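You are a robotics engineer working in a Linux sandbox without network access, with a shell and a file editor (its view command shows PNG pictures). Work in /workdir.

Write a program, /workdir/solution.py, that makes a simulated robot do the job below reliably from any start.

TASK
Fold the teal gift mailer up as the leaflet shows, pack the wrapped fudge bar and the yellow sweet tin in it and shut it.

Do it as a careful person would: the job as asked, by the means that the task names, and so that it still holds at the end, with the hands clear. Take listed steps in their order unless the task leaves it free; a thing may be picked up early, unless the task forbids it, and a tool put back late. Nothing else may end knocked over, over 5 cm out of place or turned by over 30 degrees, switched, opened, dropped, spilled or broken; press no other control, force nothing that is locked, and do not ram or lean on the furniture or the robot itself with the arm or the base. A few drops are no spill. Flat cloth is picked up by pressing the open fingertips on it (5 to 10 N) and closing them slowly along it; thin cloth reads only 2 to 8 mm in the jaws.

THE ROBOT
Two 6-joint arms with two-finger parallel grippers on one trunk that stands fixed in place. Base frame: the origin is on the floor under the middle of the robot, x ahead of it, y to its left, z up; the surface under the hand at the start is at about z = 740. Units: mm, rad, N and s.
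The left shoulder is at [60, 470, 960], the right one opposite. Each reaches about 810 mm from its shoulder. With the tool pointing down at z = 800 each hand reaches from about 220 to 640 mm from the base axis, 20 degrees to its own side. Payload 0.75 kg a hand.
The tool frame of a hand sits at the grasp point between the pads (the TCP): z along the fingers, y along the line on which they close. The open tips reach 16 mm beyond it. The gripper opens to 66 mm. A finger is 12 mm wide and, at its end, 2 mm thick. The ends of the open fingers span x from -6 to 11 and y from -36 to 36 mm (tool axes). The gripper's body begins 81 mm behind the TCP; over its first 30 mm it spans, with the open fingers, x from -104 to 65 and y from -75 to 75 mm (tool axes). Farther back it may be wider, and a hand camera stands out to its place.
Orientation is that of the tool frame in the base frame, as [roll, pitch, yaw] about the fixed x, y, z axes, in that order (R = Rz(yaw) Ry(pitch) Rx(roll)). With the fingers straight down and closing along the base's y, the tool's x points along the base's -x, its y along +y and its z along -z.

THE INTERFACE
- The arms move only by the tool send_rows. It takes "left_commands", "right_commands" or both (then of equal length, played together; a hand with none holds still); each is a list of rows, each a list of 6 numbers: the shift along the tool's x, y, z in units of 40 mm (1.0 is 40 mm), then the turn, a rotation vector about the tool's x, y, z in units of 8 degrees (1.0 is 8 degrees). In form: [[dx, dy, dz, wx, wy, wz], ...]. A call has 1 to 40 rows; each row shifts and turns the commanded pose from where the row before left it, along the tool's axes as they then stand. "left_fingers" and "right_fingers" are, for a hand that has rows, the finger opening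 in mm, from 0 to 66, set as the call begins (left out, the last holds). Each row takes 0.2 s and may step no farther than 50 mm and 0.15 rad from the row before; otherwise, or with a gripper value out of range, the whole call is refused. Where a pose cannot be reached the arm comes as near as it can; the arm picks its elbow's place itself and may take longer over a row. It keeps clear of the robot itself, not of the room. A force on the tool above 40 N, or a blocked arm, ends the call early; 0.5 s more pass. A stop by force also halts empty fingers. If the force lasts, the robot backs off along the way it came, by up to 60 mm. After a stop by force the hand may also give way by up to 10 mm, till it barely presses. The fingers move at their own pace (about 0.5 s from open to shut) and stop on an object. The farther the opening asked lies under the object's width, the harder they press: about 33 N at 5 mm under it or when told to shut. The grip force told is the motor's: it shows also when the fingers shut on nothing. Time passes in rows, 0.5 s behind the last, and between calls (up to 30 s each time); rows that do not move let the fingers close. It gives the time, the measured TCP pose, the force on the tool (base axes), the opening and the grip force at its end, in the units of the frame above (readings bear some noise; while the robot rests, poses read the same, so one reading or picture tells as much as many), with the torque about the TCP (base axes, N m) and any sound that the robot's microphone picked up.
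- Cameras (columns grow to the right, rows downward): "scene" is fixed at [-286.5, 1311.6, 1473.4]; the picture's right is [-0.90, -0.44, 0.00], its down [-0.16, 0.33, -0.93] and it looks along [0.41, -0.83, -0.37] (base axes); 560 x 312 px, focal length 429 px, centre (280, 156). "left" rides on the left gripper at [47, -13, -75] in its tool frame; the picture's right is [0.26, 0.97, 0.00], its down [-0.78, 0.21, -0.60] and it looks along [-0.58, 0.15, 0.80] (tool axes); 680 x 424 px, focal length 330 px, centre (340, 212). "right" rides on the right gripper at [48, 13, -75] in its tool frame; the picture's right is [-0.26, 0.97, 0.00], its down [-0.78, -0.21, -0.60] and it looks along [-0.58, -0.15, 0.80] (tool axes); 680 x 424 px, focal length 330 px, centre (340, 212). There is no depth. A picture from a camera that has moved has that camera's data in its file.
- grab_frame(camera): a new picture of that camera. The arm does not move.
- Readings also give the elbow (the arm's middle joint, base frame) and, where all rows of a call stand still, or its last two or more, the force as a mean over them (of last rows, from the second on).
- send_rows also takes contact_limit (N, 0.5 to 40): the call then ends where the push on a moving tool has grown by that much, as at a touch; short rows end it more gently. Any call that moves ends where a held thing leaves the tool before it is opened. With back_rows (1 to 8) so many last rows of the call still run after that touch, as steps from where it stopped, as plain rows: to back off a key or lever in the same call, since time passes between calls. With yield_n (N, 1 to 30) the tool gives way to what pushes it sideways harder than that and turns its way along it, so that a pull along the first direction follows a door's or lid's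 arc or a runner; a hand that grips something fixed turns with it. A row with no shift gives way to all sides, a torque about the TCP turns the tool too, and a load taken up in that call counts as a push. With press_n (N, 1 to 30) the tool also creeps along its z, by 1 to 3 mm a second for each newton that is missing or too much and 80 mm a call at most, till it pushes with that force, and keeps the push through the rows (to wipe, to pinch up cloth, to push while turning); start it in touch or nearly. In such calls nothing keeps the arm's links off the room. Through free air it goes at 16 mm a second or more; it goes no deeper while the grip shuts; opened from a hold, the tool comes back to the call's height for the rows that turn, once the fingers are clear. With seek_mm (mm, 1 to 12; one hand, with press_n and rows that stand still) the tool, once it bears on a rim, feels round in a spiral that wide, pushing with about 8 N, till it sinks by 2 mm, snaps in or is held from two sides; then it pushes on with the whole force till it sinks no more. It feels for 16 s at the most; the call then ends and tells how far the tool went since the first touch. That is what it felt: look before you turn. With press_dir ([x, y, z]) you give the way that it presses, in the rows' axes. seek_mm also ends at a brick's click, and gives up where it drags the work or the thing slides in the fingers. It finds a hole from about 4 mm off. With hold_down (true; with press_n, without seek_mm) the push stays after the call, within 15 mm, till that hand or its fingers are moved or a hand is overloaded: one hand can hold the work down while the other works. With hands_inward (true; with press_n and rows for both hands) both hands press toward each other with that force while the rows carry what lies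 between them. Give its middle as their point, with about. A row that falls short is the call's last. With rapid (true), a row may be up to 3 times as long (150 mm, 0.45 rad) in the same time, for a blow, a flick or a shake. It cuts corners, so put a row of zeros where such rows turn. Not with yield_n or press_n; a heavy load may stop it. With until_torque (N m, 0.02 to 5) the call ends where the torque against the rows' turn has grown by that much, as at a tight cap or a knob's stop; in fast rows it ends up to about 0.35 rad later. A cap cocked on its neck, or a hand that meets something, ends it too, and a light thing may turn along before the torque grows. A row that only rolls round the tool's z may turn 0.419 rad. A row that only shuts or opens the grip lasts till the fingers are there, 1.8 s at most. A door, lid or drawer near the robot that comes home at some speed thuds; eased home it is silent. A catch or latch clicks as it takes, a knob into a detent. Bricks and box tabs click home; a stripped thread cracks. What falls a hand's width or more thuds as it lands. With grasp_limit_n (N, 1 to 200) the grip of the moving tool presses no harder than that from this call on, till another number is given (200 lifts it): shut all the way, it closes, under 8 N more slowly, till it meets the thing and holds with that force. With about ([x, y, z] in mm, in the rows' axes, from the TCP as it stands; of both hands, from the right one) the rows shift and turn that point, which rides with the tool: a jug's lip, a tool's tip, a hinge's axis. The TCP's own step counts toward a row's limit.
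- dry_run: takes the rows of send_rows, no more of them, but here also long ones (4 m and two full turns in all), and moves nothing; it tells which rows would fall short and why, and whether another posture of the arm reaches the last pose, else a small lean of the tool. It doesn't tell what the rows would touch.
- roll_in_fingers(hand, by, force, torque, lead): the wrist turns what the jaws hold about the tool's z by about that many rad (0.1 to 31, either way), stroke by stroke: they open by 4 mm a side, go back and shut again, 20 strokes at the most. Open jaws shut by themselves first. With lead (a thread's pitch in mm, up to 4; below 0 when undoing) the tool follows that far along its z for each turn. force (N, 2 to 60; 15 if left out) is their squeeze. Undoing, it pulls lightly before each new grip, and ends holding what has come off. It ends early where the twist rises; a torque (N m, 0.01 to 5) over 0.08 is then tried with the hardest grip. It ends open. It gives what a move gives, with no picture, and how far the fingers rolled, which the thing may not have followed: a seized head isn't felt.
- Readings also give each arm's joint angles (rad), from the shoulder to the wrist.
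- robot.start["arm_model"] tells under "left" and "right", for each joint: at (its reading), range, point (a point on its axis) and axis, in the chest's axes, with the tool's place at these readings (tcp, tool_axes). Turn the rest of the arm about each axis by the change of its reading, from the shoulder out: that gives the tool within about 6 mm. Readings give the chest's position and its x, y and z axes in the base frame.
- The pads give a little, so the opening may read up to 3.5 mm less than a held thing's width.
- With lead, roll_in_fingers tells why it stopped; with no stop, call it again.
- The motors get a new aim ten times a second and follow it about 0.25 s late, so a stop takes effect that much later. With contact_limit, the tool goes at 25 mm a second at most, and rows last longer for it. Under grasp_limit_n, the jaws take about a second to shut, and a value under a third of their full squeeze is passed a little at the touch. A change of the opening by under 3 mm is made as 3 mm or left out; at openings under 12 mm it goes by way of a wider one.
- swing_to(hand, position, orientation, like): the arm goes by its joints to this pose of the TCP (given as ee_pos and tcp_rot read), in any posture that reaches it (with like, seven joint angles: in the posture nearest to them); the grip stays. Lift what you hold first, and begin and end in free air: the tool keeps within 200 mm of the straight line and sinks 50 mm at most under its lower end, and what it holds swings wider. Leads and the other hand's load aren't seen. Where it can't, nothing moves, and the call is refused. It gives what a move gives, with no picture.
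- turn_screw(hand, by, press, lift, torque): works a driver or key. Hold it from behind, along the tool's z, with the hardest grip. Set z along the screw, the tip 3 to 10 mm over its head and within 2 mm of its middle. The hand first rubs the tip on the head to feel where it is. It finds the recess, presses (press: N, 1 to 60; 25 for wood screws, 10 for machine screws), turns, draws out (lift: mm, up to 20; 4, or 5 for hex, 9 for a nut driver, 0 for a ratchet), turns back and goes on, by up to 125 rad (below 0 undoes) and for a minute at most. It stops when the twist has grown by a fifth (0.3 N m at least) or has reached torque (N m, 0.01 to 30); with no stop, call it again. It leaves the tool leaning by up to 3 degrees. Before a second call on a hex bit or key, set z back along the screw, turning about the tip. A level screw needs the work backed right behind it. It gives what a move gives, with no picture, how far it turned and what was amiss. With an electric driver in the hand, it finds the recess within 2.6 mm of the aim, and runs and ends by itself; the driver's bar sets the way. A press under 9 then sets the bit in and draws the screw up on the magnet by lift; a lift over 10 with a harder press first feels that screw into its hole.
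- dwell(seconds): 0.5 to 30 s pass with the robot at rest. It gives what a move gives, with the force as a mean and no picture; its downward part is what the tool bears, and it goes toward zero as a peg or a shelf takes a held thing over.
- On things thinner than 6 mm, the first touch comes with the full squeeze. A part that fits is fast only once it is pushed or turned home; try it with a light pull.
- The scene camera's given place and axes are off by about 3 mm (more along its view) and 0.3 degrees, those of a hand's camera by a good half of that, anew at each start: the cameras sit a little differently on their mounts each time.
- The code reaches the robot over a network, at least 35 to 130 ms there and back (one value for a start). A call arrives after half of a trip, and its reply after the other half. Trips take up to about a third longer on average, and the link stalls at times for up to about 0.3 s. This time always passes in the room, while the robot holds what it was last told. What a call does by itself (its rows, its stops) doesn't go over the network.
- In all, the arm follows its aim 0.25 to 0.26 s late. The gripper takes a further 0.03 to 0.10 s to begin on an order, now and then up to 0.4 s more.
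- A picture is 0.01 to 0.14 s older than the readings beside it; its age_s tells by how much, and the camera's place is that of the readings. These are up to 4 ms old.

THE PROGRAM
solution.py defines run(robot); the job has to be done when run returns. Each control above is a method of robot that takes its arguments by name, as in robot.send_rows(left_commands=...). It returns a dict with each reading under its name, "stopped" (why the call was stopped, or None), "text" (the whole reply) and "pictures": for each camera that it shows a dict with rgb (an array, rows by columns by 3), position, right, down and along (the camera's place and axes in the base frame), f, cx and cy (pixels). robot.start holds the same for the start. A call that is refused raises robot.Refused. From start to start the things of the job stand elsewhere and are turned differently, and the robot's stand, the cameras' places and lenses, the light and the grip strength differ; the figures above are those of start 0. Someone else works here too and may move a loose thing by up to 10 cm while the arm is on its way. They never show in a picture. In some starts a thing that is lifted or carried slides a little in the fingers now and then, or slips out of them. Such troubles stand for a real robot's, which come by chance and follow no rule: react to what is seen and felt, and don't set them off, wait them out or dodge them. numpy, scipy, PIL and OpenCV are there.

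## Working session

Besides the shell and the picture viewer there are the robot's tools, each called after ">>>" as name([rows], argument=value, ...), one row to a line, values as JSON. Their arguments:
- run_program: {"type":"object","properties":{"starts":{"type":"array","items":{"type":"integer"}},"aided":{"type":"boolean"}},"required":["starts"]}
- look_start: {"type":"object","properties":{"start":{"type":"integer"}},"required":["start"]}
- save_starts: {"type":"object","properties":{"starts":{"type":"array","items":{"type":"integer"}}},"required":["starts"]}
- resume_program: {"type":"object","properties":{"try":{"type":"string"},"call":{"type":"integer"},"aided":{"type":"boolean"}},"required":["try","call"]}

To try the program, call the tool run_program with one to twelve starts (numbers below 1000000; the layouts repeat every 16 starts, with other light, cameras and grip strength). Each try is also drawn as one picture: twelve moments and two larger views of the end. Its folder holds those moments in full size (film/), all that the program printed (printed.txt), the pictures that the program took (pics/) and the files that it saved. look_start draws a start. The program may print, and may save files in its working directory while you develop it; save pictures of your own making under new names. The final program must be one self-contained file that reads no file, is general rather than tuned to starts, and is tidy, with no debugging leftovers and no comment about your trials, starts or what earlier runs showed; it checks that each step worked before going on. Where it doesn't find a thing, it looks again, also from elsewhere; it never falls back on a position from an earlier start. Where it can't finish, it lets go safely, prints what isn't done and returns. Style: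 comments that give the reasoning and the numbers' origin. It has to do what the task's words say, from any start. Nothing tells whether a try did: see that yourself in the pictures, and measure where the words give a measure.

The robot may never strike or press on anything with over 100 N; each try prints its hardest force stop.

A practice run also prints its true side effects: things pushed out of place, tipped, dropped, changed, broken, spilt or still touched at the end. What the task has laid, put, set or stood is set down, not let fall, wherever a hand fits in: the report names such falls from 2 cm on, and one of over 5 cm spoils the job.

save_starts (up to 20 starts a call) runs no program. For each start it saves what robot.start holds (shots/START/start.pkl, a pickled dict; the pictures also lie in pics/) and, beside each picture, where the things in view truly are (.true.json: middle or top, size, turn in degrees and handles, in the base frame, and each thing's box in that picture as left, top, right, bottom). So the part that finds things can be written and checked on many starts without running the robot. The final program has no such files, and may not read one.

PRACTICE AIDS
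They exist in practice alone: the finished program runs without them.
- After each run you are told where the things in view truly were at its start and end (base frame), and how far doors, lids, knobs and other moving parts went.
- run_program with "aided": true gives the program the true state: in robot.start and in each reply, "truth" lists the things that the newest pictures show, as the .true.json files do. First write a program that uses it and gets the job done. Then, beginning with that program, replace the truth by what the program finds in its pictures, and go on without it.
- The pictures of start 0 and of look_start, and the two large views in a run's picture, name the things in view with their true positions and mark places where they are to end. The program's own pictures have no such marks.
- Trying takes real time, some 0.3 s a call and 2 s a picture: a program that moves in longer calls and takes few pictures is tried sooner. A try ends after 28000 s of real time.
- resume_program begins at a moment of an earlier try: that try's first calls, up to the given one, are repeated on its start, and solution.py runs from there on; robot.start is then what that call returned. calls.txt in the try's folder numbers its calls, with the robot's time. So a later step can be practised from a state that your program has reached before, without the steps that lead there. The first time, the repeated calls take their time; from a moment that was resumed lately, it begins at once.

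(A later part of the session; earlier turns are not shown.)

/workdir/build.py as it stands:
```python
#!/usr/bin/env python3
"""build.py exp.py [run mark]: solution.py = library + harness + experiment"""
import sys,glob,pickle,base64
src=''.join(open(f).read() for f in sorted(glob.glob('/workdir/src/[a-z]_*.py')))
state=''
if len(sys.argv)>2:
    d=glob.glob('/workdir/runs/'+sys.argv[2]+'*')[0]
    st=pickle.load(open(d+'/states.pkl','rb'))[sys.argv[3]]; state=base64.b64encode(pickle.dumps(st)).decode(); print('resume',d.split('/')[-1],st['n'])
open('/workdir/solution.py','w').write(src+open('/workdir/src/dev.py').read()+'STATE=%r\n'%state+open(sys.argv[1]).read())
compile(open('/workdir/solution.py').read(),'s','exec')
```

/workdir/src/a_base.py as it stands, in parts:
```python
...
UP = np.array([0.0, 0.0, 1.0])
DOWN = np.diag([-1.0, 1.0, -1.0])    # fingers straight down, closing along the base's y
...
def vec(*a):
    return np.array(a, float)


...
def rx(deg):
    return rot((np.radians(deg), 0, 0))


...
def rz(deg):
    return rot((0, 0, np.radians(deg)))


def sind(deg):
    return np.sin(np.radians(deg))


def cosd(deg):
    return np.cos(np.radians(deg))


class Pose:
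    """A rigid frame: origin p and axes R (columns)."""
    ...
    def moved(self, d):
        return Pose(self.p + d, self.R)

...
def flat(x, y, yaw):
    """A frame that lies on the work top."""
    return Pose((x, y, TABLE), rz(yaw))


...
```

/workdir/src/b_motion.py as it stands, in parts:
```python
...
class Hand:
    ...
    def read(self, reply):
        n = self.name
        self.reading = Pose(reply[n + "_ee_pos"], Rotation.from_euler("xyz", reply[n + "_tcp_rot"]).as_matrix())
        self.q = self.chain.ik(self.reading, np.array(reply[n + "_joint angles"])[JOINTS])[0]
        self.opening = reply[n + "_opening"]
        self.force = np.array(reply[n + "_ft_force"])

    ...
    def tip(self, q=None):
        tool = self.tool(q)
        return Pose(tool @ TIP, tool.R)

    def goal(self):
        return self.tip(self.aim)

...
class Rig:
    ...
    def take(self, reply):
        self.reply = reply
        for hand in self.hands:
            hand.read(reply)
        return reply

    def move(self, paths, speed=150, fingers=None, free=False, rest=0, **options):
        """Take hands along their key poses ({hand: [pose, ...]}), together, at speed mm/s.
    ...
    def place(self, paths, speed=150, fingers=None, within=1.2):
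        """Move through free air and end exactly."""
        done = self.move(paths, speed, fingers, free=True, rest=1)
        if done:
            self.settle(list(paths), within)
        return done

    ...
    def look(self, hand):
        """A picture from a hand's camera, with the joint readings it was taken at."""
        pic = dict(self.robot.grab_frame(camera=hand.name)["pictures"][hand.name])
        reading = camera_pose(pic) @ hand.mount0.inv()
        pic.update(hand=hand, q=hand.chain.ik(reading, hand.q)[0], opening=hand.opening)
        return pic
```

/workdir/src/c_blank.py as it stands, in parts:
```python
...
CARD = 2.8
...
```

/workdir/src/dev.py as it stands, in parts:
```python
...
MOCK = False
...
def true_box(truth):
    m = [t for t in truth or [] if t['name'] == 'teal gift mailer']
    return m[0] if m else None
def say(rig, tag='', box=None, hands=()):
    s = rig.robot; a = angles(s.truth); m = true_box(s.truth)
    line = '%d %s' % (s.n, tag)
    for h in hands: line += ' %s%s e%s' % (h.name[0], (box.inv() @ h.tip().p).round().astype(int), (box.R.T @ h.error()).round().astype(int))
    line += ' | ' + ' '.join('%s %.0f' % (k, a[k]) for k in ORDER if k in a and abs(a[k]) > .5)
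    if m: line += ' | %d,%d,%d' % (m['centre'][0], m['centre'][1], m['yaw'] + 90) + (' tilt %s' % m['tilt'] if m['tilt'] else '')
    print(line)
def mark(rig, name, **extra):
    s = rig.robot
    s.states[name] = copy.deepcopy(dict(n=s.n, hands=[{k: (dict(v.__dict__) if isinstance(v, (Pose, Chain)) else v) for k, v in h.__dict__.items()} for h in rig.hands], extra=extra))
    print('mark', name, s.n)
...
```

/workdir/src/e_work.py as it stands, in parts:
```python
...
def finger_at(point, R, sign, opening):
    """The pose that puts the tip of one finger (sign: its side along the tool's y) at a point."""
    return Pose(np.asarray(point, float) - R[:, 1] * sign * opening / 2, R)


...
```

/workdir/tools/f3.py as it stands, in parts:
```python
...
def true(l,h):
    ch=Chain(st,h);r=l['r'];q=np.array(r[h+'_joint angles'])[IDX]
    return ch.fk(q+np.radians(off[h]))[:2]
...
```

```bash
cd /workdir && cat > exp/e4.py <<'E'
def experiment(rig,box):
    L,R=rig.hands
    rig.look(R)
    Rh=rx(45)@DOWN; o=60
    f=lambda y,z: box@finger_at((0,y,z+1.2),Rh,-1,o)
    arc=lambda y0,r,a: f(y0-r*cosd(a),r*sind(a))
    hold=Pose((0,35,CARD),rx(-30)@rz(90)@DOWN)
    rig.place({R:R.arc(f(-228,60))},fingers={R:o})
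    rig.place({L:L.arc(box@hold.moved(UP*80))},fingers={L:60})
    rig.place({R:f(-222,7),L:box@hold.moved(UP*8)},60)
    rig.move({R:f(-221,-1),L:box@hold.moved(-UP*8)},20)
    say(rig,'down',box,[L,R]); print(L.force,R.force)
    mark(rig,'held',box=box)
    rig.move({R:f(-205,-0.5)},15); say(rig,'push',box,[R])
    rig.move({R:[arc(-153,52,a) for a in (5,10,15)]},20); say(rig,'15',box,[R])
    rig.move({R:[arc(-153,52,a) for a in (20,25,30)]},20); say(rig,'30',box,[R])
    rig.move({R:[arc(-153,50,a) for a in (35,40,45)]},20); say(rig,'45',box,[R])
    rig.move({R:[arc(-153,48,a) for a in (50,55,60)]},20); say(rig,'60',box,[R])
    rig.move({R:[arc(-153,35,60)]},20); say(rig,'in',box,[R])
    rig.look(R)
    rig.move({R:[f(-200,20),f(-225,10)]},40); say(rig,'back',box,[R])
    if not MOCK: rig.take(rig.robot.dwell(seconds=5)); say(rig,'5s')
    rig.look(R)
    mark(rig,'lifted',box=box)
E
./build.py exp/e4.py 008 slid && python3 tools/mock.py 8
```

```text
resume 008_start8 42
47 down; [0 0 0] [0 0 0]
mark held 47
48 push; 49 15; 50 30; 51 45; 52 60; 53 in; 55 back; mark lifted 56

mock time 22 s, 56 calls
```

>>> resume_program(try="008_start8", call=42, aided=true)

```text
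start 8: the program ran to its end; ended at 120 s after 22 calls; force stops 0; side effects: giftbox is still touched; picture: runs/010_start8/film.png
truly, at the start (base frame, mm): teal gift mailer middle [327.0, -101.0, 741.0], turned -84.0 degrees; wrapped fudge bar middle [305.0, 221.0, 749.0], turned -18.0 degrees; teal gift mailer inside top [331.0, -100.0, 743.0], turned -84.0 degrees; yellow sweet tin middle [497.0, 180.0, 749.0], turned -5.0 degrees; teal gift mailer left inner wall middle [309.0, 84.0, 741.0], turned to 0.0 degrees (shut 90.0, open 0.0); teal gift mailer left wall top middle [312.0, 51.0, 741.0], turned to 0.0 degrees (shut 90.0, open 0.0); teal gift mailer left outer wall middle [315.0, 18.0, 741.0], turned to -0.0 degrees (shut 90.0, open 0.0); teal gift mailer left back ear middle [399.0, 16.0, 741.0], turned to 0.0 degrees (shut 90.0, open 0.0); teal gift mailer right outer wall middle [339.0, -219.0, 741.0], turned to -0.0 degrees (shut 90.0, open 0.0); teal gift mailer right front ear middle [256.0, -217.0, 741.0], turned to -0.0 degrees (shut 90.0, open 0.0); teal gift mailer front wall middle [244.0, -109.0, 741.0], turned to 0.0 degrees (shut 90.0, open 0.0); teal gift mailer right wall top middle [343.0, -253.0, 741.0], turned to 0.0 degrees (shut 90.0, open 0.0); teal gift mailer right back ear middle [420.0, -200.0, 741.0], turned to 0.0 degrees (shut 90.0, open 0.0); teal gift mailer back wall middle [411.0, -92.0, 741.0], turned to -0.0 degrees (shut 90.0, open 0.0); teal gift mailer left lid wing middle [483.0, 15.0, 741.0], turned to 0.0 degrees (shut 90.0, open 0.0); teal gift mailer right inner wall middle [346.0, -286.0, 741.0], turned to 0.0 degrees (shut 90.0, open 0.0)
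truly, at the end (base frame, mm): teal gift mailer middle [371.0, -43.0, 741.0], turned -86.0 degrees; wrapped fudge bar middle [305.0, 221.0, 749.0], turned -18.0 degrees; teal gift mailer inside top [375.0, -42.0, 743.0], turned -86.0 degrees; yellow sweet tin middle [497.0, 180.0, 749.0], turned -5.0 degrees; teal gift mailer right inner wall middle [383.0, -227.0, 749.0], turned to 13.8 degrees (shut 90.0, open 0.0); teal gift mailer back wall middle [455.0, -37.0, 742.0], turned to 0.0 degrees (shut 90.0, open 0.0); teal gift mailer right wall top middle [381.0, -195.0, 742.0], turned to 1.0 degrees (shut 90.0, open 0.0); teal gift mailer left outer wall middle [363.0, 76.0, 742.0], turned to 0.1 degrees (shut 90.0, open 0.0); teal gift mailer left back ear middle [447.0, 71.0, 742.0], turned to 0.2 degrees (shut 90.0, open 0.0); teal gift mailer right outer wall middle [379.0, -161.0, 741.0], turned to 0.0 degrees (shut 90.0, open 0.0); teal gift mailer left wall top middle [361.0, 110.0, 742.0], turned to -0.0 degrees (shut 90.0, open 0.0); teal gift mailer right back ear middle [461.0, -145.0, 742.0], turned to 0.0 degrees (shut 90.0, open 0.0); teal gift mailer left inner wall middle [359.0, 143.0, 742.0], turned to 0.0 degrees (shut 90.0, open 0.0); teal gift mailer lid middle [537.0, -32.0, 742.0], turned to -0.0 degrees (shut 90.0, open 0.0); teal gift mailer left lid wing middle [531.0, 67.0, 742.0], turned to 0.1 degrees (shut 90.0, open 0.0); teal gift mailer right lid wing middle [544.0, -131.0, 742.0], turned to 0.1 degrees (shut 90.0, open 0.0)
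truly, parts that move: teal gift mailer left inner wall turns from 90 (shut) to 0 (open) degrees: 0 at the start, 0 to 0 on the way, 0 at the end; teal gift mailer left wall top turns from 90 (shut) to 0 (open) degrees: 0 at the start, 0 to 0 on the way, -0 at the end; teal gift mailer left outer wall turns from 90 (shut) to 0 (open) degrees: -0 at the start, -0 to 0.1 on the way, 0.1 at the end; teal gift mailer left back ear turns from 90 (shut) to 0 (open) degrees: 0 at the start, 0 to 0.2 on the way, 0.2 at the end; teal gift mailer right outer wall turns from 90 (shut) to 0 (open) degrees: -0 at the start, -0.1 to 0.2 on the way, 0 at the end; teal gift mailer right front ear turns from 90 (shut) to 0 (open) degrees: -0 at the start, -0 to -0 on the way, 0 at the end; teal gift mailer front wall turns from 90 (shut) to 0 (open) degrees: 0 at the start, 0 to 0.2 on the way, 0.2 at the end; teal gift mailer right wall top turns from 90 (shut) to 0 (open) degrees: 0 at the start, 0 to 14.2 on the way, 1 at the end
54 down l[ 5 31  6] e[ 5 -5 11] r[   1 -200   23] e[1 0 2] |  | 369,-62,3
[-6.   8.1 11.2] [-7.  -4.2  9.8]
mark held 54
55 push r[  13 -196   24] e[ 13 -12   2] |  | 370,-61,3
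56 15 r[  10 -194   33] e[ 10 -12  -2] | rT 3 rI 4 | 370,-61,3
57 30 r[  10 -191   46] e[ 11 -14  -2] | rT 10 rI 10 | 370,-61,3
58 45 r[  12 -184   57] e[ 12 -17  -1] | rT 14 rI 17 | 371,-59,4
59 60 r[  14 -173   66] e[ 14 -17   2] | rT 12 rI 32 | 372,-55,4
60 in r[  19 -171   54] e[ 19 -21   2] | rT 2 rI 28 | 372,-45,5
62 back r[   3 -203   33] e[3 1 0] | rT 1 rI 14 | 371,-43,4
63 5s | rT 1 rI 14 | 371,-43,4
mark lifted 64
```

```bash
cd /workdir && python3 - <<'E'
s=open('src/dev.py').read()
s=s.replace("def mark(rig","""OFFSET = vec(-4, -1.7, -0.4)
def tbox(rig, default=None):
    m = true_box(rig.robot.truth)
    if MOCK or not m: return default
    return flat(*(vec(m['centre'][0], m['centre'][1], m['yaw'] + 90) + OFFSET))
def mark(rig""",1)
open('src/dev.py','w').write(s)
E
cat > exp/e5.py <<'E'
def experiment(rig,box):
    L,R=rig.hands
    box=flat(367,-44.7,3.6)
    Rh=rx(45)@DOWN; o=60
    f=lambda y,z: box@finger_at((0,y,z+1.2),Rh,-1,o)
    arc=lambda y0,r,a: f(y0-r*cosd(a),r*sind(a))
    hold=Pose((0,35,CARD),rx(-30)@rz(90)@DOWN)
    rig.move({L:L.tip().moved(UP*15)},40)
    rig.place({R:f(-225,3),L:box@hold.moved(UP*8)},60)
    rig.move({L:box@hold.moved(-UP*6)},20)
    rig.move({R:f(-203,3)},20); say(rig,'under',box,[L,R])
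    r=112; last=2
    for a in (15,30,45,60,75,90,105):
        rig.move({R:[arc(-88,r-b*.35,b) for b in np.arange(last,a+1,3)]},50); say(rig,'a%d'%a,box,[R])
        last=max(2,a-36)
        rig.move({R:[arc(-88,r-b*.35,b) for b in np.arange(a,last-1,-3)]},80); say(rig,'  b')
    rig.look(R)
    mark(rig,'up',box=box)
E
./build.py exp/e5.py 010 lifted && python3 tools/mock.py 8
```

```text
resume 010_start8 64
68 under; 69 a15; 70   b; 71 a30; 72   b; 73 a45; 74   b; 75 a60; 76   b; 77 a75; 78   b; 79 a90; 80   b; 81 a105; 82   b; mark up 83

mock time 29 s, 83 calls
```

>>> resume_program(try="010_start8", call=64, aided=true)

```text
start 8: the program ran to its end; ended at 151 s after 20 calls; force stops 0; side effects: giftbox is still touched; giftbox right inner is still touched; picture: runs/011_start8/film.png
truly, at the start (base frame, mm): teal gift mailer middle [327.0, -101.0, 741.0], turned -84.0 degrees; wrapped fudge bar middle [305.0, 221.0, 749.0], turned -18.0 degrees; teal gift mailer inside top [331.0, -100.0, 743.0], turned -84.0 degrees; yellow sweet tin middle [497.0, 180.0, 749.0], turned -5.0 degrees; teal gift mailer left inner wall middle [309.0, 84.0, 741.0], turned to 0.0 degrees (shut 90.0, open 0.0); teal gift mailer left wall top middle [312.0, 51.0, 741.0], turned to 0.0 degrees (shut 90.0, open 0.0); teal gift mailer left outer wall middle [315.0, 18.0, 741.0], turned to -0.0 degrees (shut 90.0, open 0.0); teal gift mailer left back ear middle [399.0, 16.0, 741.0], turned to 0.0 degrees (shut 90.0, open 0.0); teal gift mailer right outer wall middle [339.0, -219.0, 741.0], turned to -0.0 degrees (shut 90.0, open 0.0); teal gift mailer right front ear middle [256.0, -217.0, 741.0], turned to -0.0 degrees (shut 90.0, open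 0.0); teal gift mailer front wall middle [244.0, -109.0, 741.0], turned to 0.0 degrees (shut 90.0, open 0.0); teal gift mailer right wall top middle [343.0, -253.0, 741.0], turned to 0.0 degrees (shut 90.0, open 0.0); teal gift mailer right back ear middle [420.0, -200.0, 741.0], turned to 0.0 degrees (shut 90.0, open 0.0); teal gift mailer back wall middle [411.0, -92.0, 741.0], turned to -0.0 degrees (shut 90.0, open 0.0); teal gift mailer left lid wing middle [483.0, 15.0, 741.0], turned to 0.0 degrees (shut 90.0, open 0.0); teal gift mailer right inner wall middle [346.0, -286.0, 741.0], turned to 0.0 degrees (shut 90.0, open 0.0)
truly, at the end (base frame, mm): teal gift mailer middle [375.0, -47.0, 741.0], turned -85.0 degrees; wrapped fudge bar middle [305.0, 221.0, 749.0], turned -18.0 degrees; teal gift mailer inside top [379.0, -47.0, 743.0], turned -85.0 degrees; yellow sweet tin middle [497.0, 180.0, 749.0], turned -5.0 degrees; teal gift mailer right inner wall middle [385.0, -163.0, 834.0], turned to 15.5 degrees (shut 90.0, open 0.0); teal gift mailer right wall top middle [384.0, -160.0, 801.0], turned to 2.1 degrees (shut 90.0, open 0.0); teal gift mailer left outer wall middle [365.0, 71.0, 742.0], turned to 0.1 degrees (shut 90.0, open 0.0); teal gift mailer right outer wall middle [383.0, -147.0, 770.0], turned to 67.6 degrees (shut 90.0, open 0.0); teal gift mailer back wall middle [459.0, -40.0, 742.0], turned to -0.0 degrees (shut 90.0, open 0.0); teal gift mailer left back ear middle [448.0, 68.0, 742.0], turned to 0.2 degrees (shut 90.0, open 0.0); teal gift mailer left wall top middle [362.0, 105.0, 742.0], turned to -0.0 degrees (shut 90.0, open 0.0); teal gift mailer right back ear middle [466.0, -148.0, 742.0], turned to 0.0 degrees (shut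 90.0, open 0.0); teal gift mailer left inner wall middle [359.0, 138.0, 742.0], turned to -0.0 degrees (shut 90.0, open 0.0); teal gift mailer right front ear middle [302.0, -162.0, 742.0], turned to 0.0 degrees (shut 90.0, open 0.0); teal gift mailer lid middle [541.0, -33.0, 742.0], turned to -0.0 degrees (shut 90.0, open 0.0); teal gift mailer left lid wing middle [533.0, 66.0, 742.0], turned to 0.1 degrees (shut 90.0, open 0.0)
truly, parts that move: teal gift mailer left inner wall turns from 90 (shut) to 0 (open) degrees: 0 at the start, 0 to 0 on the way, -0 at the end; teal gift mailer left wall top turns from 90 (shut) to 0 (open) degrees: 0 at the start, 0 to 0 on the way, -0 at the end; teal gift mailer left outer wall turns from 90 (shut) to 0 (open) degrees: -0 at the start, -0 to 0.1 on the way, 0.1 at the end; teal gift mailer left back ear turns from 90 (shut) to 0 (open) degrees: 0 at the start, 0 to 0.2 on the way, 0.2 at the end; teal gift mailer right outer wall turns from 90 (shut) to 0 (open) degrees: -0 at the start, -0.1 to 105 on the way, 67.6 at the end; teal gift mailer right front ear turns from 90 (shut) to 0 (open) degrees: -0 at the start, -0 to -0 on the way, 0 at the end; teal gift mailer front wall turns from 90 (shut) to 0 (open) degrees: 0 at the start, 0 to 0.2 on the way, 0.2 at the end; teal gift mailer right wall top turns from 90 (shut) to 0 (open) degrees: 0 at the start, 0 to 14.2 on the way, 2.1 at the end
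69 under l[ 3 32  6] e[ 3 -3  9] r[   1 -183   26] e[ 1 -1  1] | rT 1 rI 14 | 373,-46,4
70 a15 r[   2 -172   48] e[ 2 -2  0] | rO 7 rT 4 rI 20 | 373,-46,4
71   b | rO 1 rT 2 rI 15 | 374,-46,4
72 a30 r[   3 -161   70] e[ 3 -5 -2] | rO 17 rT 8 rI 24 | 374,-47,4
73   b | rO 3 rT 1 rI 14 | 374,-47,5
74 a45 r[   4 -141   89] e[ 4 -5 -1] | rO 34 rT 8 rI 24 | 374,-47,5
75   b | rO 13 rT 1 rI 14 | 374,-47,5
76 a60 r[   5 -116  102] e[ 5 -4  1] | rO 53 rT 7 rI 22 | 375,-47,5
77   b | rO 23 rT 1 rI 14 | 375,-47,5
78 a75 r[  3 -93 106] e[ 3 -4  1] | rO 71 rT 4 rI 18 | 375,-47,5
79   b | rO 36 rT 2 rI 15 | 375,-47,5
80 a90 r[  5 -72 104] e[ 5 -5  1] | rO 88 rT 3 rI 16 | 375,-47,5
81   b | rO 52 rT 2 rI 16 | 375,-47,5
82 a105 r[  4 -51  97] e[ 4 -3  2] | rO 105 rT 2 rI 16 | 375,-47,5
83   b | rO 68 rT 2 rI 16 | 375,-47,5
mark up 84
```

```bash
cd /workdir && cat > exp/e6.py <<'E'
def experiment(rig,box):
    L,R=rig.hands
    box=flat(371,-48.7,4.4)
    Rh=rx(45)@DOWN; o=60
    f=lambda y,z: box@finger_at((0,y,z+1.2),Rh,-1,o)
    arc=lambda y0,r,a: f(y0-r*cosd(a),r*sind(a))
    hold=Pose((0,80,CARD),rx(-45)@rz(90)@DOWN)
    rig.move({R:[arc(-88,112-b*.35,b) for b in np.arange(66,14,-3)]},80); say(rig,'free',box,[R])
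    rig.move({L:L.tip().moved(UP*15)},40)
    rig.place({L:box@hold.moved(UP*10)},60)
    rig.move({L:box@hold.moved(-UP*5)},20); say(rig,'held',box,[L])
    last=15
    for a in (120,140,160):
        r=lambda b: max(55,112-b*.45)
        rig.move({R:[arc(-88,r(b),b) for b in np.arange(last,a+1,5)]},100); say(rig,'a%d'%a,box,[R])
        rig.move({R:[arc(-88,r(b),b) for b in np.arange(a,last-1,-5)]},100); say(rig,'  b')
        if not MOCK: rig.take(rig.robot.dwell(seconds=10)); say(rig,'  10s')
    rig.look(R)
    mark(rig,'up',box=box)
E
./build.py exp/e6.py 011 up && python3 tools/mock.py 8
```

```text
resume 011_start8 84
85 free;    !! call 87 {'left d405 table': 8}
   !! call 88 {'left d405 table': -7}
88 held;    !! call 89 {'left d405 table': -7}
89 a120;    !! call 90 {'left d405 table': -7}
90   b;    !! call 91 {'left d405 table': -7}
91 a140;    !! call 92 {'left d405 table': -7}
92   b;    !! call 93 {'left d405 table': -7}
93 a160;    !! call 94 {'left d405 table': -7}
94   b; mark up 95

mock time 24 s, 95 calls
```

```bash
cd /workdir && sed -i 's/hold=Pose((0,80,CARD),rx(-45)/hold=Pose((0,75,CARD),rx(-30)/' exp/e6.py && ./build.py exp/e6.py 011 up && python3 tools/mock.py 8
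```

```text
resume 011_start8 84
85 free; 88 held; 89 a120; 90   b; 91 a140; 92   b; 93 a160; 94   b; mark up 95

mock time 20 s, 95 calls
```

>>> resume_program(try="011_start8", call=84, aided=true)

```text
start 8: the program ran to its end; ended at 204 s after 14 calls; force stops 0; side effects: giftbox is still touched; giftbox right inner is still touched; picture: runs/012_start8/film.png
truly, at the start (base frame, mm): teal gift mailer middle [327.0, -101.0, 741.0], turned -84.0 degrees; wrapped fudge bar middle [305.0, 221.0, 749.0], turned -18.0 degrees; teal gift mailer inside top [331.0, -100.0, 743.0], turned -84.0 degrees; yellow sweet tin middle [497.0, 180.0, 749.0], turned -5.0 degrees; teal gift mailer left inner wall middle [309.0, 84.0, 741.0], turned to 0.0 degrees (shut 90.0, open 0.0); teal gift mailer left wall top middle [312.0, 51.0, 741.0], turned to 0.0 degrees (shut 90.0, open 0.0); teal gift mailer left outer wall middle [315.0, 18.0, 741.0], turned to -0.0 degrees (shut 90.0, open 0.0); teal gift mailer left back ear middle [399.0, 16.0, 741.0], turned to 0.0 degrees (shut 90.0, open 0.0); teal gift mailer right outer wall middle [339.0, -219.0, 741.0], turned to -0.0 degrees (shut 90.0, open 0.0); teal gift mailer right front ear middle [256.0, -217.0, 741.0], turned to -0.0 degrees (shut 90.0, open 0.0); teal gift mailer front wall middle [244.0, -109.0, 741.0], turned to 0.0 degrees (shut 90.0, open 0.0); teal gift mailer right wall top middle [343.0, -253.0, 741.0], turned to 0.0 degrees (shut 90.0, open 0.0); teal gift mailer right back ear middle [420.0, -200.0, 741.0], turned to 0.0 degrees (shut 90.0, open 0.0); teal gift mailer back wall middle [411.0, -92.0, 741.0], turned to -0.0 degrees (shut 90.0, open 0.0); teal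 gift mailer left lid wing middle [483.0, 15.0, 741.0], turned to 0.0 degrees (shut 90.0, open 0.0); teal gift mailer right inner wall middle [346.0, -286.0, 741.0], turned to 0.0 degrees (shut 90.0, open 0.0)
truly, at the end (base frame, mm): teal gift mailer middle [386.0, -46.0, 741.0], turned -84.0 degrees; wrapped fudge bar middle [305.0, 221.0, 749.0], turned -18.0 degrees; teal gift mailer inside top [390.0, -45.0, 743.0], turned -84.0 degrees; yellow sweet tin middle [497.0, 180.0, 749.0], turned -5.0 degrees; teal gift mailer right inner wall middle [403.0, -199.0, 814.0], turned to -1.4 degrees (shut 90.0, open 0.0); teal gift mailer left outer wall middle [373.0, 73.0, 742.0], turned to 0.7 degrees (shut 90.0, open 0.0); teal gift mailer right wall top middle [400.0, -176.0, 790.0], turned to -0.8 degrees (shut 90.0, open 0.0); teal gift mailer left wall top middle [370.0, 106.0, 742.0], turned to 0.0 degrees (shut 90.0, open 0.0); teal gift mailer right outer wall middle [398.0, -154.0, 764.0], turned to 48.4 degrees (shut 90.0, open 0.0); teal gift mailer left front ear middle [292.0, 53.0, 742.0], turned to 0.1 degrees (shut 90.0, open 0.0); teal gift mailer left back ear middle [456.0, 71.0, 742.0], turned to 0.2 degrees (shut 90.0, open 0.0); teal gift mailer left inner wall middle [366.0, 139.0, 743.0], turned to -0.0 degrees (shut 90.0, open 0.0); teal gift mailer front wall middle [303.0, -55.0, 742.0], turned to 0.0 degrees (shut 90.0, open 0.0); teal gift mailer back wall middle [470.0, -37.0, 742.0], turned to -0.0 degrees (shut 90.0, open 0.0); teal gift mailer right back ear middle [480.0, -145.0, 742.0], turned to 0.3 degrees (shut 90.0, open 0.0); teal gift mailer left lid wing middle [541.0, 71.0, 742.0], turned to 0.1 degrees (shut 90.0, open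 0.0)
truly, parts that move: teal gift mailer left inner wall turns from 90 (shut) to 0 (open) degrees: 0 at the start, 0 to 0 on the way, -0 at the end; teal gift mailer left wall top turns from 90 (shut) to 0 (open) degrees: 0 at the start, 0 to 0 on the way, 0 at the end; teal gift mailer left outer wall turns from 90 (shut) to 0 (open) degrees: -0 at the start, -0 to 1.3 on the way, 0.7 at the end; teal gift mailer left back ear turns from 90 (shut) to 0 (open) degrees: 0 at the start, 0 to 0.2 on the way, 0.2 at the end; teal gift mailer right outer wall turns from 90 (shut) to 0 (open) degrees: -0 at the start, -0 to 142.5 on the way, 48.4 at the end; teal gift mailer right front ear turns from 90 (shut) to 0 (open) degrees: -0 at the start, -0 to 0.3 on the way, 0.3 at the end; teal gift mailer front wall turns from 90 (shut) to 0 (open) degrees: 0 at the start, 0 to 0.2 on the way, 0 at the end; teal gift mailer right wall top turns from 90 (shut) to 0 (open) degrees: 0 at the start, -9.4 to 7.9 on the way, -0.8 at the end
85 free r[   2 -170   51] e[2 0 1] | rO 42 rT 1 rI 14 | 375,-47,5
88 held l[ 2 72  5] e[ 2 -3  7] | rO 42 rT 1 rI 14 | 377,-50,5
89 a120 r[  3 -37  80] e[3 1 7] | rO 122 rT -3 rI 6 | 377,-51,5
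90   b | rO 44 rI 13 | 377,-51,5
91   10s | rO 44 rI 13 | 378,-52,5
92 a140 r[  5 -24  67] e[5 1 9] | rO 140 rT -7 rI -11 | 378,-52,5
93   b | rO 51 | 378,-52,5
94   10s | rO 50 | 378,-52,5
95 a160 r[ 14 -19  63] e[14 -3 22] | lO 1 rO 142 rT -9 rI -18 | 386,-45,6
96   b | lO 1 rO 49 rT -1 rI -1 | 386,-45,6
97   10s | lO 1 rO 48 rT -1 rI -1 | 386,-46,6
mark up 98
```

```bash
cd /workdir && cat > exp/e6.py <<'E'
def dwell(rig,s):
    if not MOCK: rig.take(rig.robot.dwell(seconds=s))
def experiment(rig,box):
    L,R=rig.hands
    box=flat(373,-51,4.8)
    Rh=rx(50)@DOWN
    f=lambda y,z: box@Pose((0,y,z+1.2),Rh)
    arc=lambda y0,r,a: f(y0-r*cosd(a),r*sind(a))
    hold=Pose((0,75,CARD),rx(-30)@rz(90)@DOWN)
    rig.move({R:[R.goal().moved(vec(0,-70,-20)),f(-210,60)]},80); say(rig,'free',box,[R])
    rig.move({L:L.tip().moved(UP*15)},40)
    rig.place({L:box@hold.moved(UP*10),R:f(-190,20)},60,fingers={R:0})
    rig.move({L:box@hold.moved(-UP*5)},20); say(rig,'held',box,[L])
    for a,w in ((90,0),(105,0),(105,20),(120,0),(140,0),(160,0),(172,0),(172,20)):
        rig.move({R:[arc(-88,48,b) for b in np.arange(45,a+1,3)]},100); say(rig,'a%d'%a)
        if w: dwell(rig,w)
        rig.move({R:[arc(-88,48,b) for b in np.arange(a,60,-5)]+[f(-190,20)]},100); say(rig,'  b')
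    dwell(rig,20); say(rig,'20s')
    rig.look(R)
    mark(rig,'up',box=box)
E
./build.py exp/e6.py 011 up && python3 tools/mock.py 8
```

```text
resume 011_start8 84
85 free; 88 held; 89 a90; 90   b; 91 a105; 92   b; 93 a105; 94   b; 95 a120; 96   b; 97 a140; 98   b; 99 a160; 100   b; 101 a172; 102   b; 103 a172; 104   b; 104 20s; mark up 105

mock time 39 s, 105 calls
```

>>> resume_program(try="011_start8", call=84, aided=true)

```text
start 8: the program ran to its end; ended at 254 s after 24 calls; force stops 0; side effects: giftbox is still touched; picture: runs/013_start8/film.png
truly, at the start (base frame, mm): teal gift mailer middle [327.0, -101.0, 741.0], turned -84.0 degrees; wrapped fudge bar middle [305.0, 221.0, 749.0], turned -18.0 degrees; teal gift mailer inside top [331.0, -100.0, 743.0], turned -84.0 degrees; yellow sweet tin middle [497.0, 180.0, 749.0], turned -5.0 degrees; teal gift mailer left inner wall middle [309.0, 84.0, 741.0], turned to 0.0 degrees (shut 90.0, open 0.0); teal gift mailer left wall top middle [312.0, 51.0, 741.0], turned to 0.0 degrees (shut 90.0, open 0.0); teal gift mailer left outer wall middle [315.0, 18.0, 741.0], turned to -0.0 degrees (shut 90.0, open 0.0); teal gift mailer left back ear middle [399.0, 16.0, 741.0], turned to 0.0 degrees (shut 90.0, open 0.0); teal gift mailer right outer wall middle [339.0, -219.0, 741.0], turned to -0.0 degrees (shut 90.0, open 0.0); teal gift mailer right front ear middle [256.0, -217.0, 741.0], turned to -0.0 degrees (shut 90.0, open 0.0); teal gift mailer front wall middle [244.0, -109.0, 741.0], turned to 0.0 degrees (shut 90.0, open 0.0); teal gift mailer right wall top middle [343.0, -253.0, 741.0], turned to 0.0 degrees (shut 90.0, open 0.0); teal gift mailer right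 back ear middle [420.0, -200.0, 741.0], turned to 0.0 degrees (shut 90.0, open 0.0); teal gift mailer back wall middle [411.0, -92.0, 741.0], turned to -0.0 degrees (shut 90.0, open 0.0); teal gift mailer left lid wing middle [483.0, 15.0, 741.0], turned to 0.0 degrees (shut 90.0, open 0.0); teal gift mailer right inner wall middle [346.0, -286.0, 741.0], turned to 0.0 degrees (shut 90.0, open 0.0)
truly, at the end (base frame, mm): teal gift mailer middle [398.0, -30.0, 741.0], turned -73.0 degrees; wrapped fudge bar middle [305.0, 221.0, 749.0], turned -18.0 degrees; teal gift mailer inside top [402.0, -29.0, 743.0], turned -73.0 degrees; yellow sweet tin middle [497.0, 180.0, 749.0], turned -5.0 degrees; teal gift mailer left outer wall middle [364.0, 84.0, 742.0], turned to 0.1 degrees (shut 90.0, open 0.0); teal gift mailer left wall top middle [354.0, 116.0, 742.0], turned to -0.0 degrees (shut 90.0, open 0.0); teal gift mailer left back ear middle [446.0, 98.0, 742.0], turned to 0.5 degrees (shut 90.0, open 0.0); teal gift mailer left front ear middle [288.0, 50.0, 742.0], turned to 0.3 degrees (shut 90.0, open 0.0); teal gift mailer front wall middle [318.0, -54.0, 742.0], turned to 0.0 degrees (shut 90.0, open 0.0); teal gift mailer back wall middle [479.0, -5.0, 742.0], turned to -0.0 degrees (shut 90.0, open 0.0); teal gift mailer right front ear middle [351.0, -158.0, 742.0], turned to 0.7 degrees (shut 90.0, open 0.0); teal gift mailer left inner wall middle [344.0, 148.0, 742.0], turned to -0.0 degrees (shut 90.0, open 0.0); teal gift mailer right outer wall middle [425.0, -117.0, 772.0], turned to 84.4 degrees (shut 90.0, open 0.0); teal gift mailer right wall top middle [426.0, -120.0, 806.0], turned to 0.2 degrees (shut 90.0, open 0.0); teal gift mailer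 right inner wall middle [425.0, -117.0, 839.0], turned to 12.7 degrees (shut 90.0, open 0.0); teal gift mailer left lid wing middle [529.0, 114.0, 742.0], turned to 0.3 degrees (shut 90.0, open 0.0)
truly, parts that move: teal gift mailer left inner wall turns from 90 (shut) to 0 (open) degrees: 0 at the start, 0 to 0 on the way, -0 at the end; teal gift mailer left wall top turns from 90 (shut) to 0 (open) degrees: 0 at the start, -0.1 to 0 on the way, -0 at the end; teal gift mailer left outer wall turns from 90 (shut) to 0 (open) degrees: -0 at the start, -0 to 0.3 on the way, 0.1 at the end; teal gift mailer left back ear turns from 90 (shut) to 0 (open) degrees: 0 at the start, 0 to 0.5 on the way, 0.5 at the end; teal gift mailer right outer wall turns from 90 (shut) to 0 (open) degrees: -0 at the start, -0 to 142.3 on the way, 84.4 at the end; teal gift mailer right front ear turns from 90 (shut) to 0 (open) degrees: -0 at the start, -0 to 0.7 on the way, 0.7 at the end; teal gift mailer front wall turns from 90 (shut) to 0 (open) degrees: 0 at the start, -0.1 to 0.2 on the way, 0 at the end; teal gift mailer right wall top turns from 90 (shut) to 0 (open) degrees: 0 at the start, 0 to 2.1 on the way, 0.2 at the end
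85 free r[   1 -211   62] e[ 1 -1  1] | rO 37 rI 13 | 375,-47,5
88 held l[ 3 72  5] e[ 3 -3  8] | rO 38 rI 13 | 377,-50,5
89 a90 | rO 87 rI 13 | 378,-50,5
90   b | rO 50 rI 13 | 378,-51,5
91 a105 | rO 103 rI 13 | 378,-51,5
92   b | rO 52 rI 13 | 378,-51,5
93 a105 | rO 103 rI 13 | 378,-51,5
95   b | rO 60 rI 13 | 379,-52,5
96 a120 | rO 119 rI 13 | 379,-52,5
97   b | rO 62 rI 13 | 379,-52,5
98 a140 | rO 137 rI 13 | 379,-52,5
99   b | rO 68 rI 13 | 379,-52,6
100 a160 | rO 142 rI 13 | 384,-47,8
101   b | rO 73 rI 13 | 384,-47,8
102 a172 | rO 142 rI 13 | 391,-39,13
103   b | rO 76 rI 13 rFE 1 rBE 1 | 391,-38,13
104 a172 | rO 142 rI 13 rFE 1 rBE 1 | 397,-30,16
106   b | rO 84 rI 13 rFE 1 | 398,-29,17
107 20s | rO 84 rI 13 rFE 1 | 398,-30,17
mark up 108
```

```bash
cd /workdir && cat >> src/dev.py <<'E'
def dwell(rig, s):
    if not MOCK: rig.take(rig.robot.dwell(seconds=s))
E
cat > exp/e7.py <<'E'
def experiment(rig,box):
    L,R=rig.hands
    box=flat(394,-31.7,16.5)
    Rh=rx(50)@DOWN
    f=lambda y,z: box@Pose((0,y,z+1.2),Rh)
    arc=lambda y0,r,a: f(y0-r*cosd(a),r*sind(a))
    rig.place({R:f(-150,30)})
    for a,w in ((140,30),(140,30),(140,60),(140,60)):
        rig.move({R:[arc(-88,48,b) for b in np.arange(70,a+1,5)]},100); say(rig,'a%d'%a)
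        for i in range(w//30): dwell(rig,30)
        rig.move({R:[arc(-88,48,b) for b in np.arange(a,60,-5)]+[f(-150,30)]},100); say(rig,'  b')
    dwell(rig,30); say(rig,'30s')
    # push back from the inner side
    g=lambda a: box@Pose((0,-88-50*cosd(a)+3,50*sind(a)+3),rx(-10)@rz(90)@DOWN)
    rig.place({R:[f(-150,150),box@Pose((0,-100,170),rx(0)@rz(90)@DOWN),g(130).moved(UP*120),g(130)]}) if 0 else 0
    Rv=DOWN
    g=lambda a: box@finger_at((0,-88-100*cosd(a),100*sind(a)),Rv,1,50)
    rig.place({R:[f(-170,60),box@Pose((0,-130,160),Rv),g(108).moved(UP*60),g(108)]},fingers={R:50}); say(rig,'fork')
    for a in (80,65,50):
        rig.move({R:[g(b) for b in np.arange(105,a-1,-5)]},80); say(rig,'r%d'%a)
        rig.move({R:[g(b) for b in np.arange(a,a+26,5)]},80); say(rig,'  b')
    rig.look(R)
E
./build.py exp/e7.py 013 up && python3 tools/mock.py 8
```

```text
resume 013_start8 108
110 a140; 111   b; 112 a140; 113   b; 114 a140; 115   b; 116 a140; 117   b; 117 30s; 118 fork; 119 r80; 120   b; 121 r65; 122   b; 123 r50; 124   b; 
mock time 28 s, 125 calls
```

>>> resume_program(try="013_start8", call=108, aided=true)

```text
start 8: the program ran to its end; ended at 499 s after 27 calls; force stops 0; side effects: giftbox is still touched; picture: runs/014_start8/film.png
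truly, at the start (base frame, mm): teal gift mailer middle [327.0, -101.0, 741.0], turned -84.0 degrees; wrapped fudge bar middle [305.0, 221.0, 749.0], turned -18.0 degrees; teal gift mailer inside top [331.0, -100.0, 743.0], turned -84.0 degrees; yellow sweet tin middle [497.0, 180.0, 749.0], turned -5.0 degrees; teal gift mailer left inner wall middle [309.0, 84.0, 741.0], turned to 0.0 degrees (shut 90.0, open 0.0); teal gift mailer left wall top middle [312.0, 51.0, 741.0], turned to 0.0 degrees (shut 90.0, open 0.0); teal gift mailer left outer wall middle [315.0, 18.0, 741.0], turned to -0.0 degrees (shut 90.0, open 0.0); teal gift mailer left back ear middle [399.0, 16.0, 741.0], turned to 0.0 degrees (shut 90.0, open 0.0); teal gift mailer right outer wall middle [339.0, -219.0, 741.0], turned to -0.0 degrees (shut 90.0, open 0.0); teal gift mailer right front ear middle [256.0, -217.0, 741.0], turned to -0.0 degrees (shut 90.0, open 0.0); teal gift mailer front wall middle [244.0, -109.0, 741.0], turned to 0.0 degrees (shut 90.0, open 0.0); teal gift mailer right wall top middle [343.0, -253.0, 741.0], turned to 0.0 degrees (shut 90.0, open 0.0); teal gift mailer right back ear middle [420.0, -200.0, 741.0], turned to 0.0 degrees (shut 90.0, open 0.0); teal gift mailer back wall middle [411.0, -92.0, 741.0], turned to -0.0 degrees (shut 90.0, open 0.0); teal gift mailer left lid wing middle [483.0, 15.0, 741.0], turned to 0.0 degrees (shut 90.0, open 0.0); teal gift mailer right inner wall middle [346.0, -286.0, 741.0], turned to 0.0 degrees (shut 90.0, open 0.0)
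truly, at the end (base frame, mm): teal gift mailer middle [401.0, -28.0, 741.0], turned -70.0 degrees; wrapped fudge bar middle [305.0, 221.0, 749.0], turned -18.0 degrees; teal gift mailer inside top [405.0, -26.0, 743.0], turned -70.0 degrees; yellow sweet tin middle [497.0, 180.0, 749.0], turned -5.0 degrees; teal gift mailer right inner wall middle [443.0, -144.0, 833.0], turned to 11.8 degrees (shut 90.0, open 0.0); teal gift mailer left outer wall middle [361.0, 84.0, 742.0], turned to 0.0 degrees (shut 90.0, open 0.0); teal gift mailer right wall top middle [440.0, -136.0, 800.0], turned to -0.6 degrees (shut 90.0, open 0.0); teal gift mailer left wall top middle [350.0, 116.0, 742.0], turned to -0.0 degrees (shut 90.0, open 0.0); teal gift mailer right outer wall middle [435.0, -123.0, 770.0], turned to 65.8 degrees (shut 90.0, open 0.0); teal gift mailer left front ear middle [287.0, 46.0, 742.0], turned to 0.2 degrees (shut 90.0, open 0.0); teal gift mailer left back ear middle [442.0, 102.0, 742.0], turned to 0.4 degrees (shut 90.0, open 0.0); teal gift mailer front wall middle [322.0, -56.0, 741.0], turned to 0.0 degrees (shut 90.0, open 0.0); teal gift mailer back wall middle [480.0, 1.0, 742.0], turned to -0.0 degrees (shut 90.0, open 0.0); teal gift mailer left inner wall middle [339.0, 147.0, 742.0], turned to -0.0 degrees (shut 90.0, open 0.0); teal gift mailer right front ear middle [360.0, -158.0, 742.0], turned to 0.5 degrees (shut 90.0, open 0.0); teal gift mailer right back ear middle [516.0, -102.0, 742.0], turned to 0.7 degrees (shut 90.0, open 0.0)
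truly, parts that move: teal gift mailer left inner wall turns from 90 (shut) to 0 (open) degrees: 0 at the start, 0 to 0 on the way, -0 at the end; teal gift mailer left wall top turns from 90 (shut) to 0 (open) degrees: 0 at the start, -0.1 to 0 on the way, -0 at the end; teal gift mailer left outer wall turns from 90 (shut) to 0 (open) degrees: -0 at the start, -0 to 0.3 on the way, 0 at the end; teal gift mailer left back ear turns from 90 (shut) to 0 (open) degrees: 0 at the start, 0 to 0.5 on the way, 0.4 at the end; teal gift mailer right outer wall turns from 90 (shut) to 0 (open) degrees: -0 at the start, -0 to 142.3 on the way, 65.8 at the end; teal gift mailer right front ear turns from 90 (shut) to 0 (open) degrees: -0 at the start, -0 to 0.7 on the way, 0.5 at the end; teal gift mailer front wall turns from 90 (shut) to 0 (open) degrees: 0 at the start, -0.1 to 0.2 on the way, 0 at the end; teal gift mailer right wall top turns from 90 (shut) to 0 (open) degrees: 0 at the start, -0.6 to 2.1 on the way, -0.6 at the end
111 a140 | rO 138 rI 13 rFE 1 rBE 1 | 398,-30,17
113   b | rO 84 rI 13 rFE 1 rBE 1 | 399,-30,17
114 a140 | rO 140 rI 13 rFE 1 rBE 1 | 399,-30,18
116   b | rO 84 rI 13 rFE 1 rBE 1 | 400,-28,19
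117 a140 | rO 139 rI 13 rFE 1 rBE 1 | 400,-28,19
120   b | rO 84 rI 13 rFE 1 rBE 1 | 401,-28,19
121 a140 | rO 139 rI 13 rFE 1 rBE 1 | 401,-28,19
124   b | rO 84 rI 13 rBE 1 | 401,-27,20
125 30s | rO 84 rI 13 rBE 1 | 401,-28,20
128 fork | rO 84 rI 13 rBE 1 | 401,-28,20
129 r80 | rO 75 rI 13 rBE 1 | 401,-28,20
130   b | rO 74 rI 13 rBE 1 | 401,-28,20
131 r65 | rO 59 rI 13 rBE 1 | 401,-28,20
132   b | rO 66 rI 13 rBE 1 | 401,-28,20
133 r50 | rO 45 rI 12 rBE 1 | 401,-28,20
134   b | rO 66 rT -1 rI 12 rBE 1 | 401,-28,20
```

```bash
cd /workdir && cat tools/tab.py; python3 - <<'E'
import json,glob,numpy as np
for n in range(16):
    out=[]
    seen=set()
    for c in ('scene','left','right'):
        for t in json.load(open(f'shots/{n}/pics/000_{c}.true.json'))['things']:
            if 'centre' in t and 'moves' not in t and t['name'] not in seen:
                seen.add(t['name']); out.append((t['name'][:12],[int(v) for v in t['centre'][:2]],int(t.get('yaw',0)),[int(v) for v in t['size']]))
    print(n,sorted(out))
E
python3 - <<'E'
import pickle,numpy as np
s=pickle.load(open('/workdir/shots/8/start.pkl','rb'))
print(np.round(s['arm_model']['right']['range'],2).tolist())
E
```

```text
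import json,pickle,numpy as np
for s in range(16):
    T={}
    for c in ['scene','right','left']:
        for t in json.load(open(f'shots/{s}/pics/000_{c}.true.json'))['things']: T[t['name']]=t
    st=pickle.load(open(f'shots/{s}/start.pkl','rb'))
    print('---',s, st['left_ee_pos'], st['right_ee_pos'], st['chest position'], st['arm_model']['left']['point'][1], st['pictures']['scene']['position'], st['pictures']['left']['f'], st['pictures']['left']['rgb'].shape)
    for n,t in T.items():
        if 'size' in t: print('   ',n,t.get('centre',t.get('top')),t['size'],t['yaw'])
    print('   ',[n.split('mailer ')[-1] for n,t in T.items() if 'size' not in t])
0 [('teal gift ma', [428, -168], -125, [176, 107, 3]), ('wrapped fudg', [351, 206], 28, [96, 36, 18]), ('yellow sweet', [446, 108], 41, [70, 46, 18])]
1 [('teal gift ma', [369, -182], -90, [176, 107, 3]), ('wrapped fudg', [335, 141], -12, [96, 36, 18]), ('yellow sweet', [522, 36], -20, [70, 46, 18])]
2 [('teal gift ma', [305, -172], -62, [176, 107, 3]), ('wrapped fudg', [311, 168], -29, [96, 36, 18]), ('yellow sweet', [553, 108], 19, [70, 46, 18])]
3 [('teal gift ma', [379, -180], -81, [176, 107, 3]), ('wrapped fudg', [359, 131], -33, [96, 36, 18]), ('yellow sweet', [540, 78], 23, [70, 46, 18])]
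4 [('teal gift ma', [272, -151], -93, [176, 107, 3]), ('wrapped fudg', [307, 142], 5, [96, 36, 18]), ('yellow sweet', [496, 116], 43, [70, 46, 18])]
5 [('teal gift ma', [304, -176], -82, [176, 107, 3]), ('wrapped fudg', [360, 157], -10, [96, 36, 18]), ('yellow sweet', [486, 172], 43, [70, 46, 18])]
6 [('teal gift ma', [368, -170], -88, [176, 107, 3]), ('wrapped fudg', [337, 178], -28, [96, 36, 18]), ('yellow sweet', [469, 84], 2, [70, 46, 18])]
7 [('teal gift ma', [349, -185], -93, [176, 107, 3]), ('wrapped fudg', [279, 118], 13, [96, 36, 18]), ('yellow sweet', [489, 167], 29, [70, 46, 18])]
8 [('teal gift ma', [327, -101], -84, [176, 107, 3]), ('wrapped fudg', [305, 221], -18, [96, 36, 18]), ('yellow sweet', [497, 180], -5, [70, 46, 18])]
9 [('teal gift ma', [316, -120], -73, [176, 107, 3]), ('wrapped fudg', [336, 177], 16, [96, 36, 18]), ('yellow sweet', [525, 184], 1, [70, 46, 18])]
10 [('teal gift ma', [269, -87], -93, [176, 107, 3]), ('wrapped fudg', [333, 211], 22, [96, 36, 18]), ('yellow sweet', [429, 111], 6, [70, 46, 18])]
11 [('teal gift ma', [287, -144], -103, [176, 107, 3]), ('wrapped fudg', [329, 167], 12, [96, 36, 18]), ('yellow sweet', [569, 105], -5, [70, 46, 18])]
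12 [('teal gift ma', [349, -175], -76, [176, 107, 3]), ('wrapped fudg', [269, 102], 1, [96, 36, 18]), ('yellow sweet', [557, 113], -1, [70, 46, 18])]
13 [('teal gift ma', [327, -157], -77, [176, 107, 3]), ('wrapped fudg', [303, 149], 3, [96, 36, 18]), ('yellow sweet', [497, 104], 19, [70, 46, 18])]
14 [('teal gift ma', [359, -160], -118, [176, 107, 3]), ('wrapped fudg', [295, 117], 13, [96, 36, 18]), ('yellow sweet', [490, 188], -11, [70, 46, 18])]
15 [('teal gift ma', [388, -135], -111, [176, 107, 3]), ('wrapped fudg', [275, 212], -3, [96, 36, 18]), ('yellow sweet', [561, 72], -17, [70, 46, 18])]
[[-3.05, 3.05], [-1.82, 1.22], [0.0, 0.0], [0.03, 3.11], [-3.05, 3.05], [-1.83, 2.2], [-3.05, 3.05]]
```

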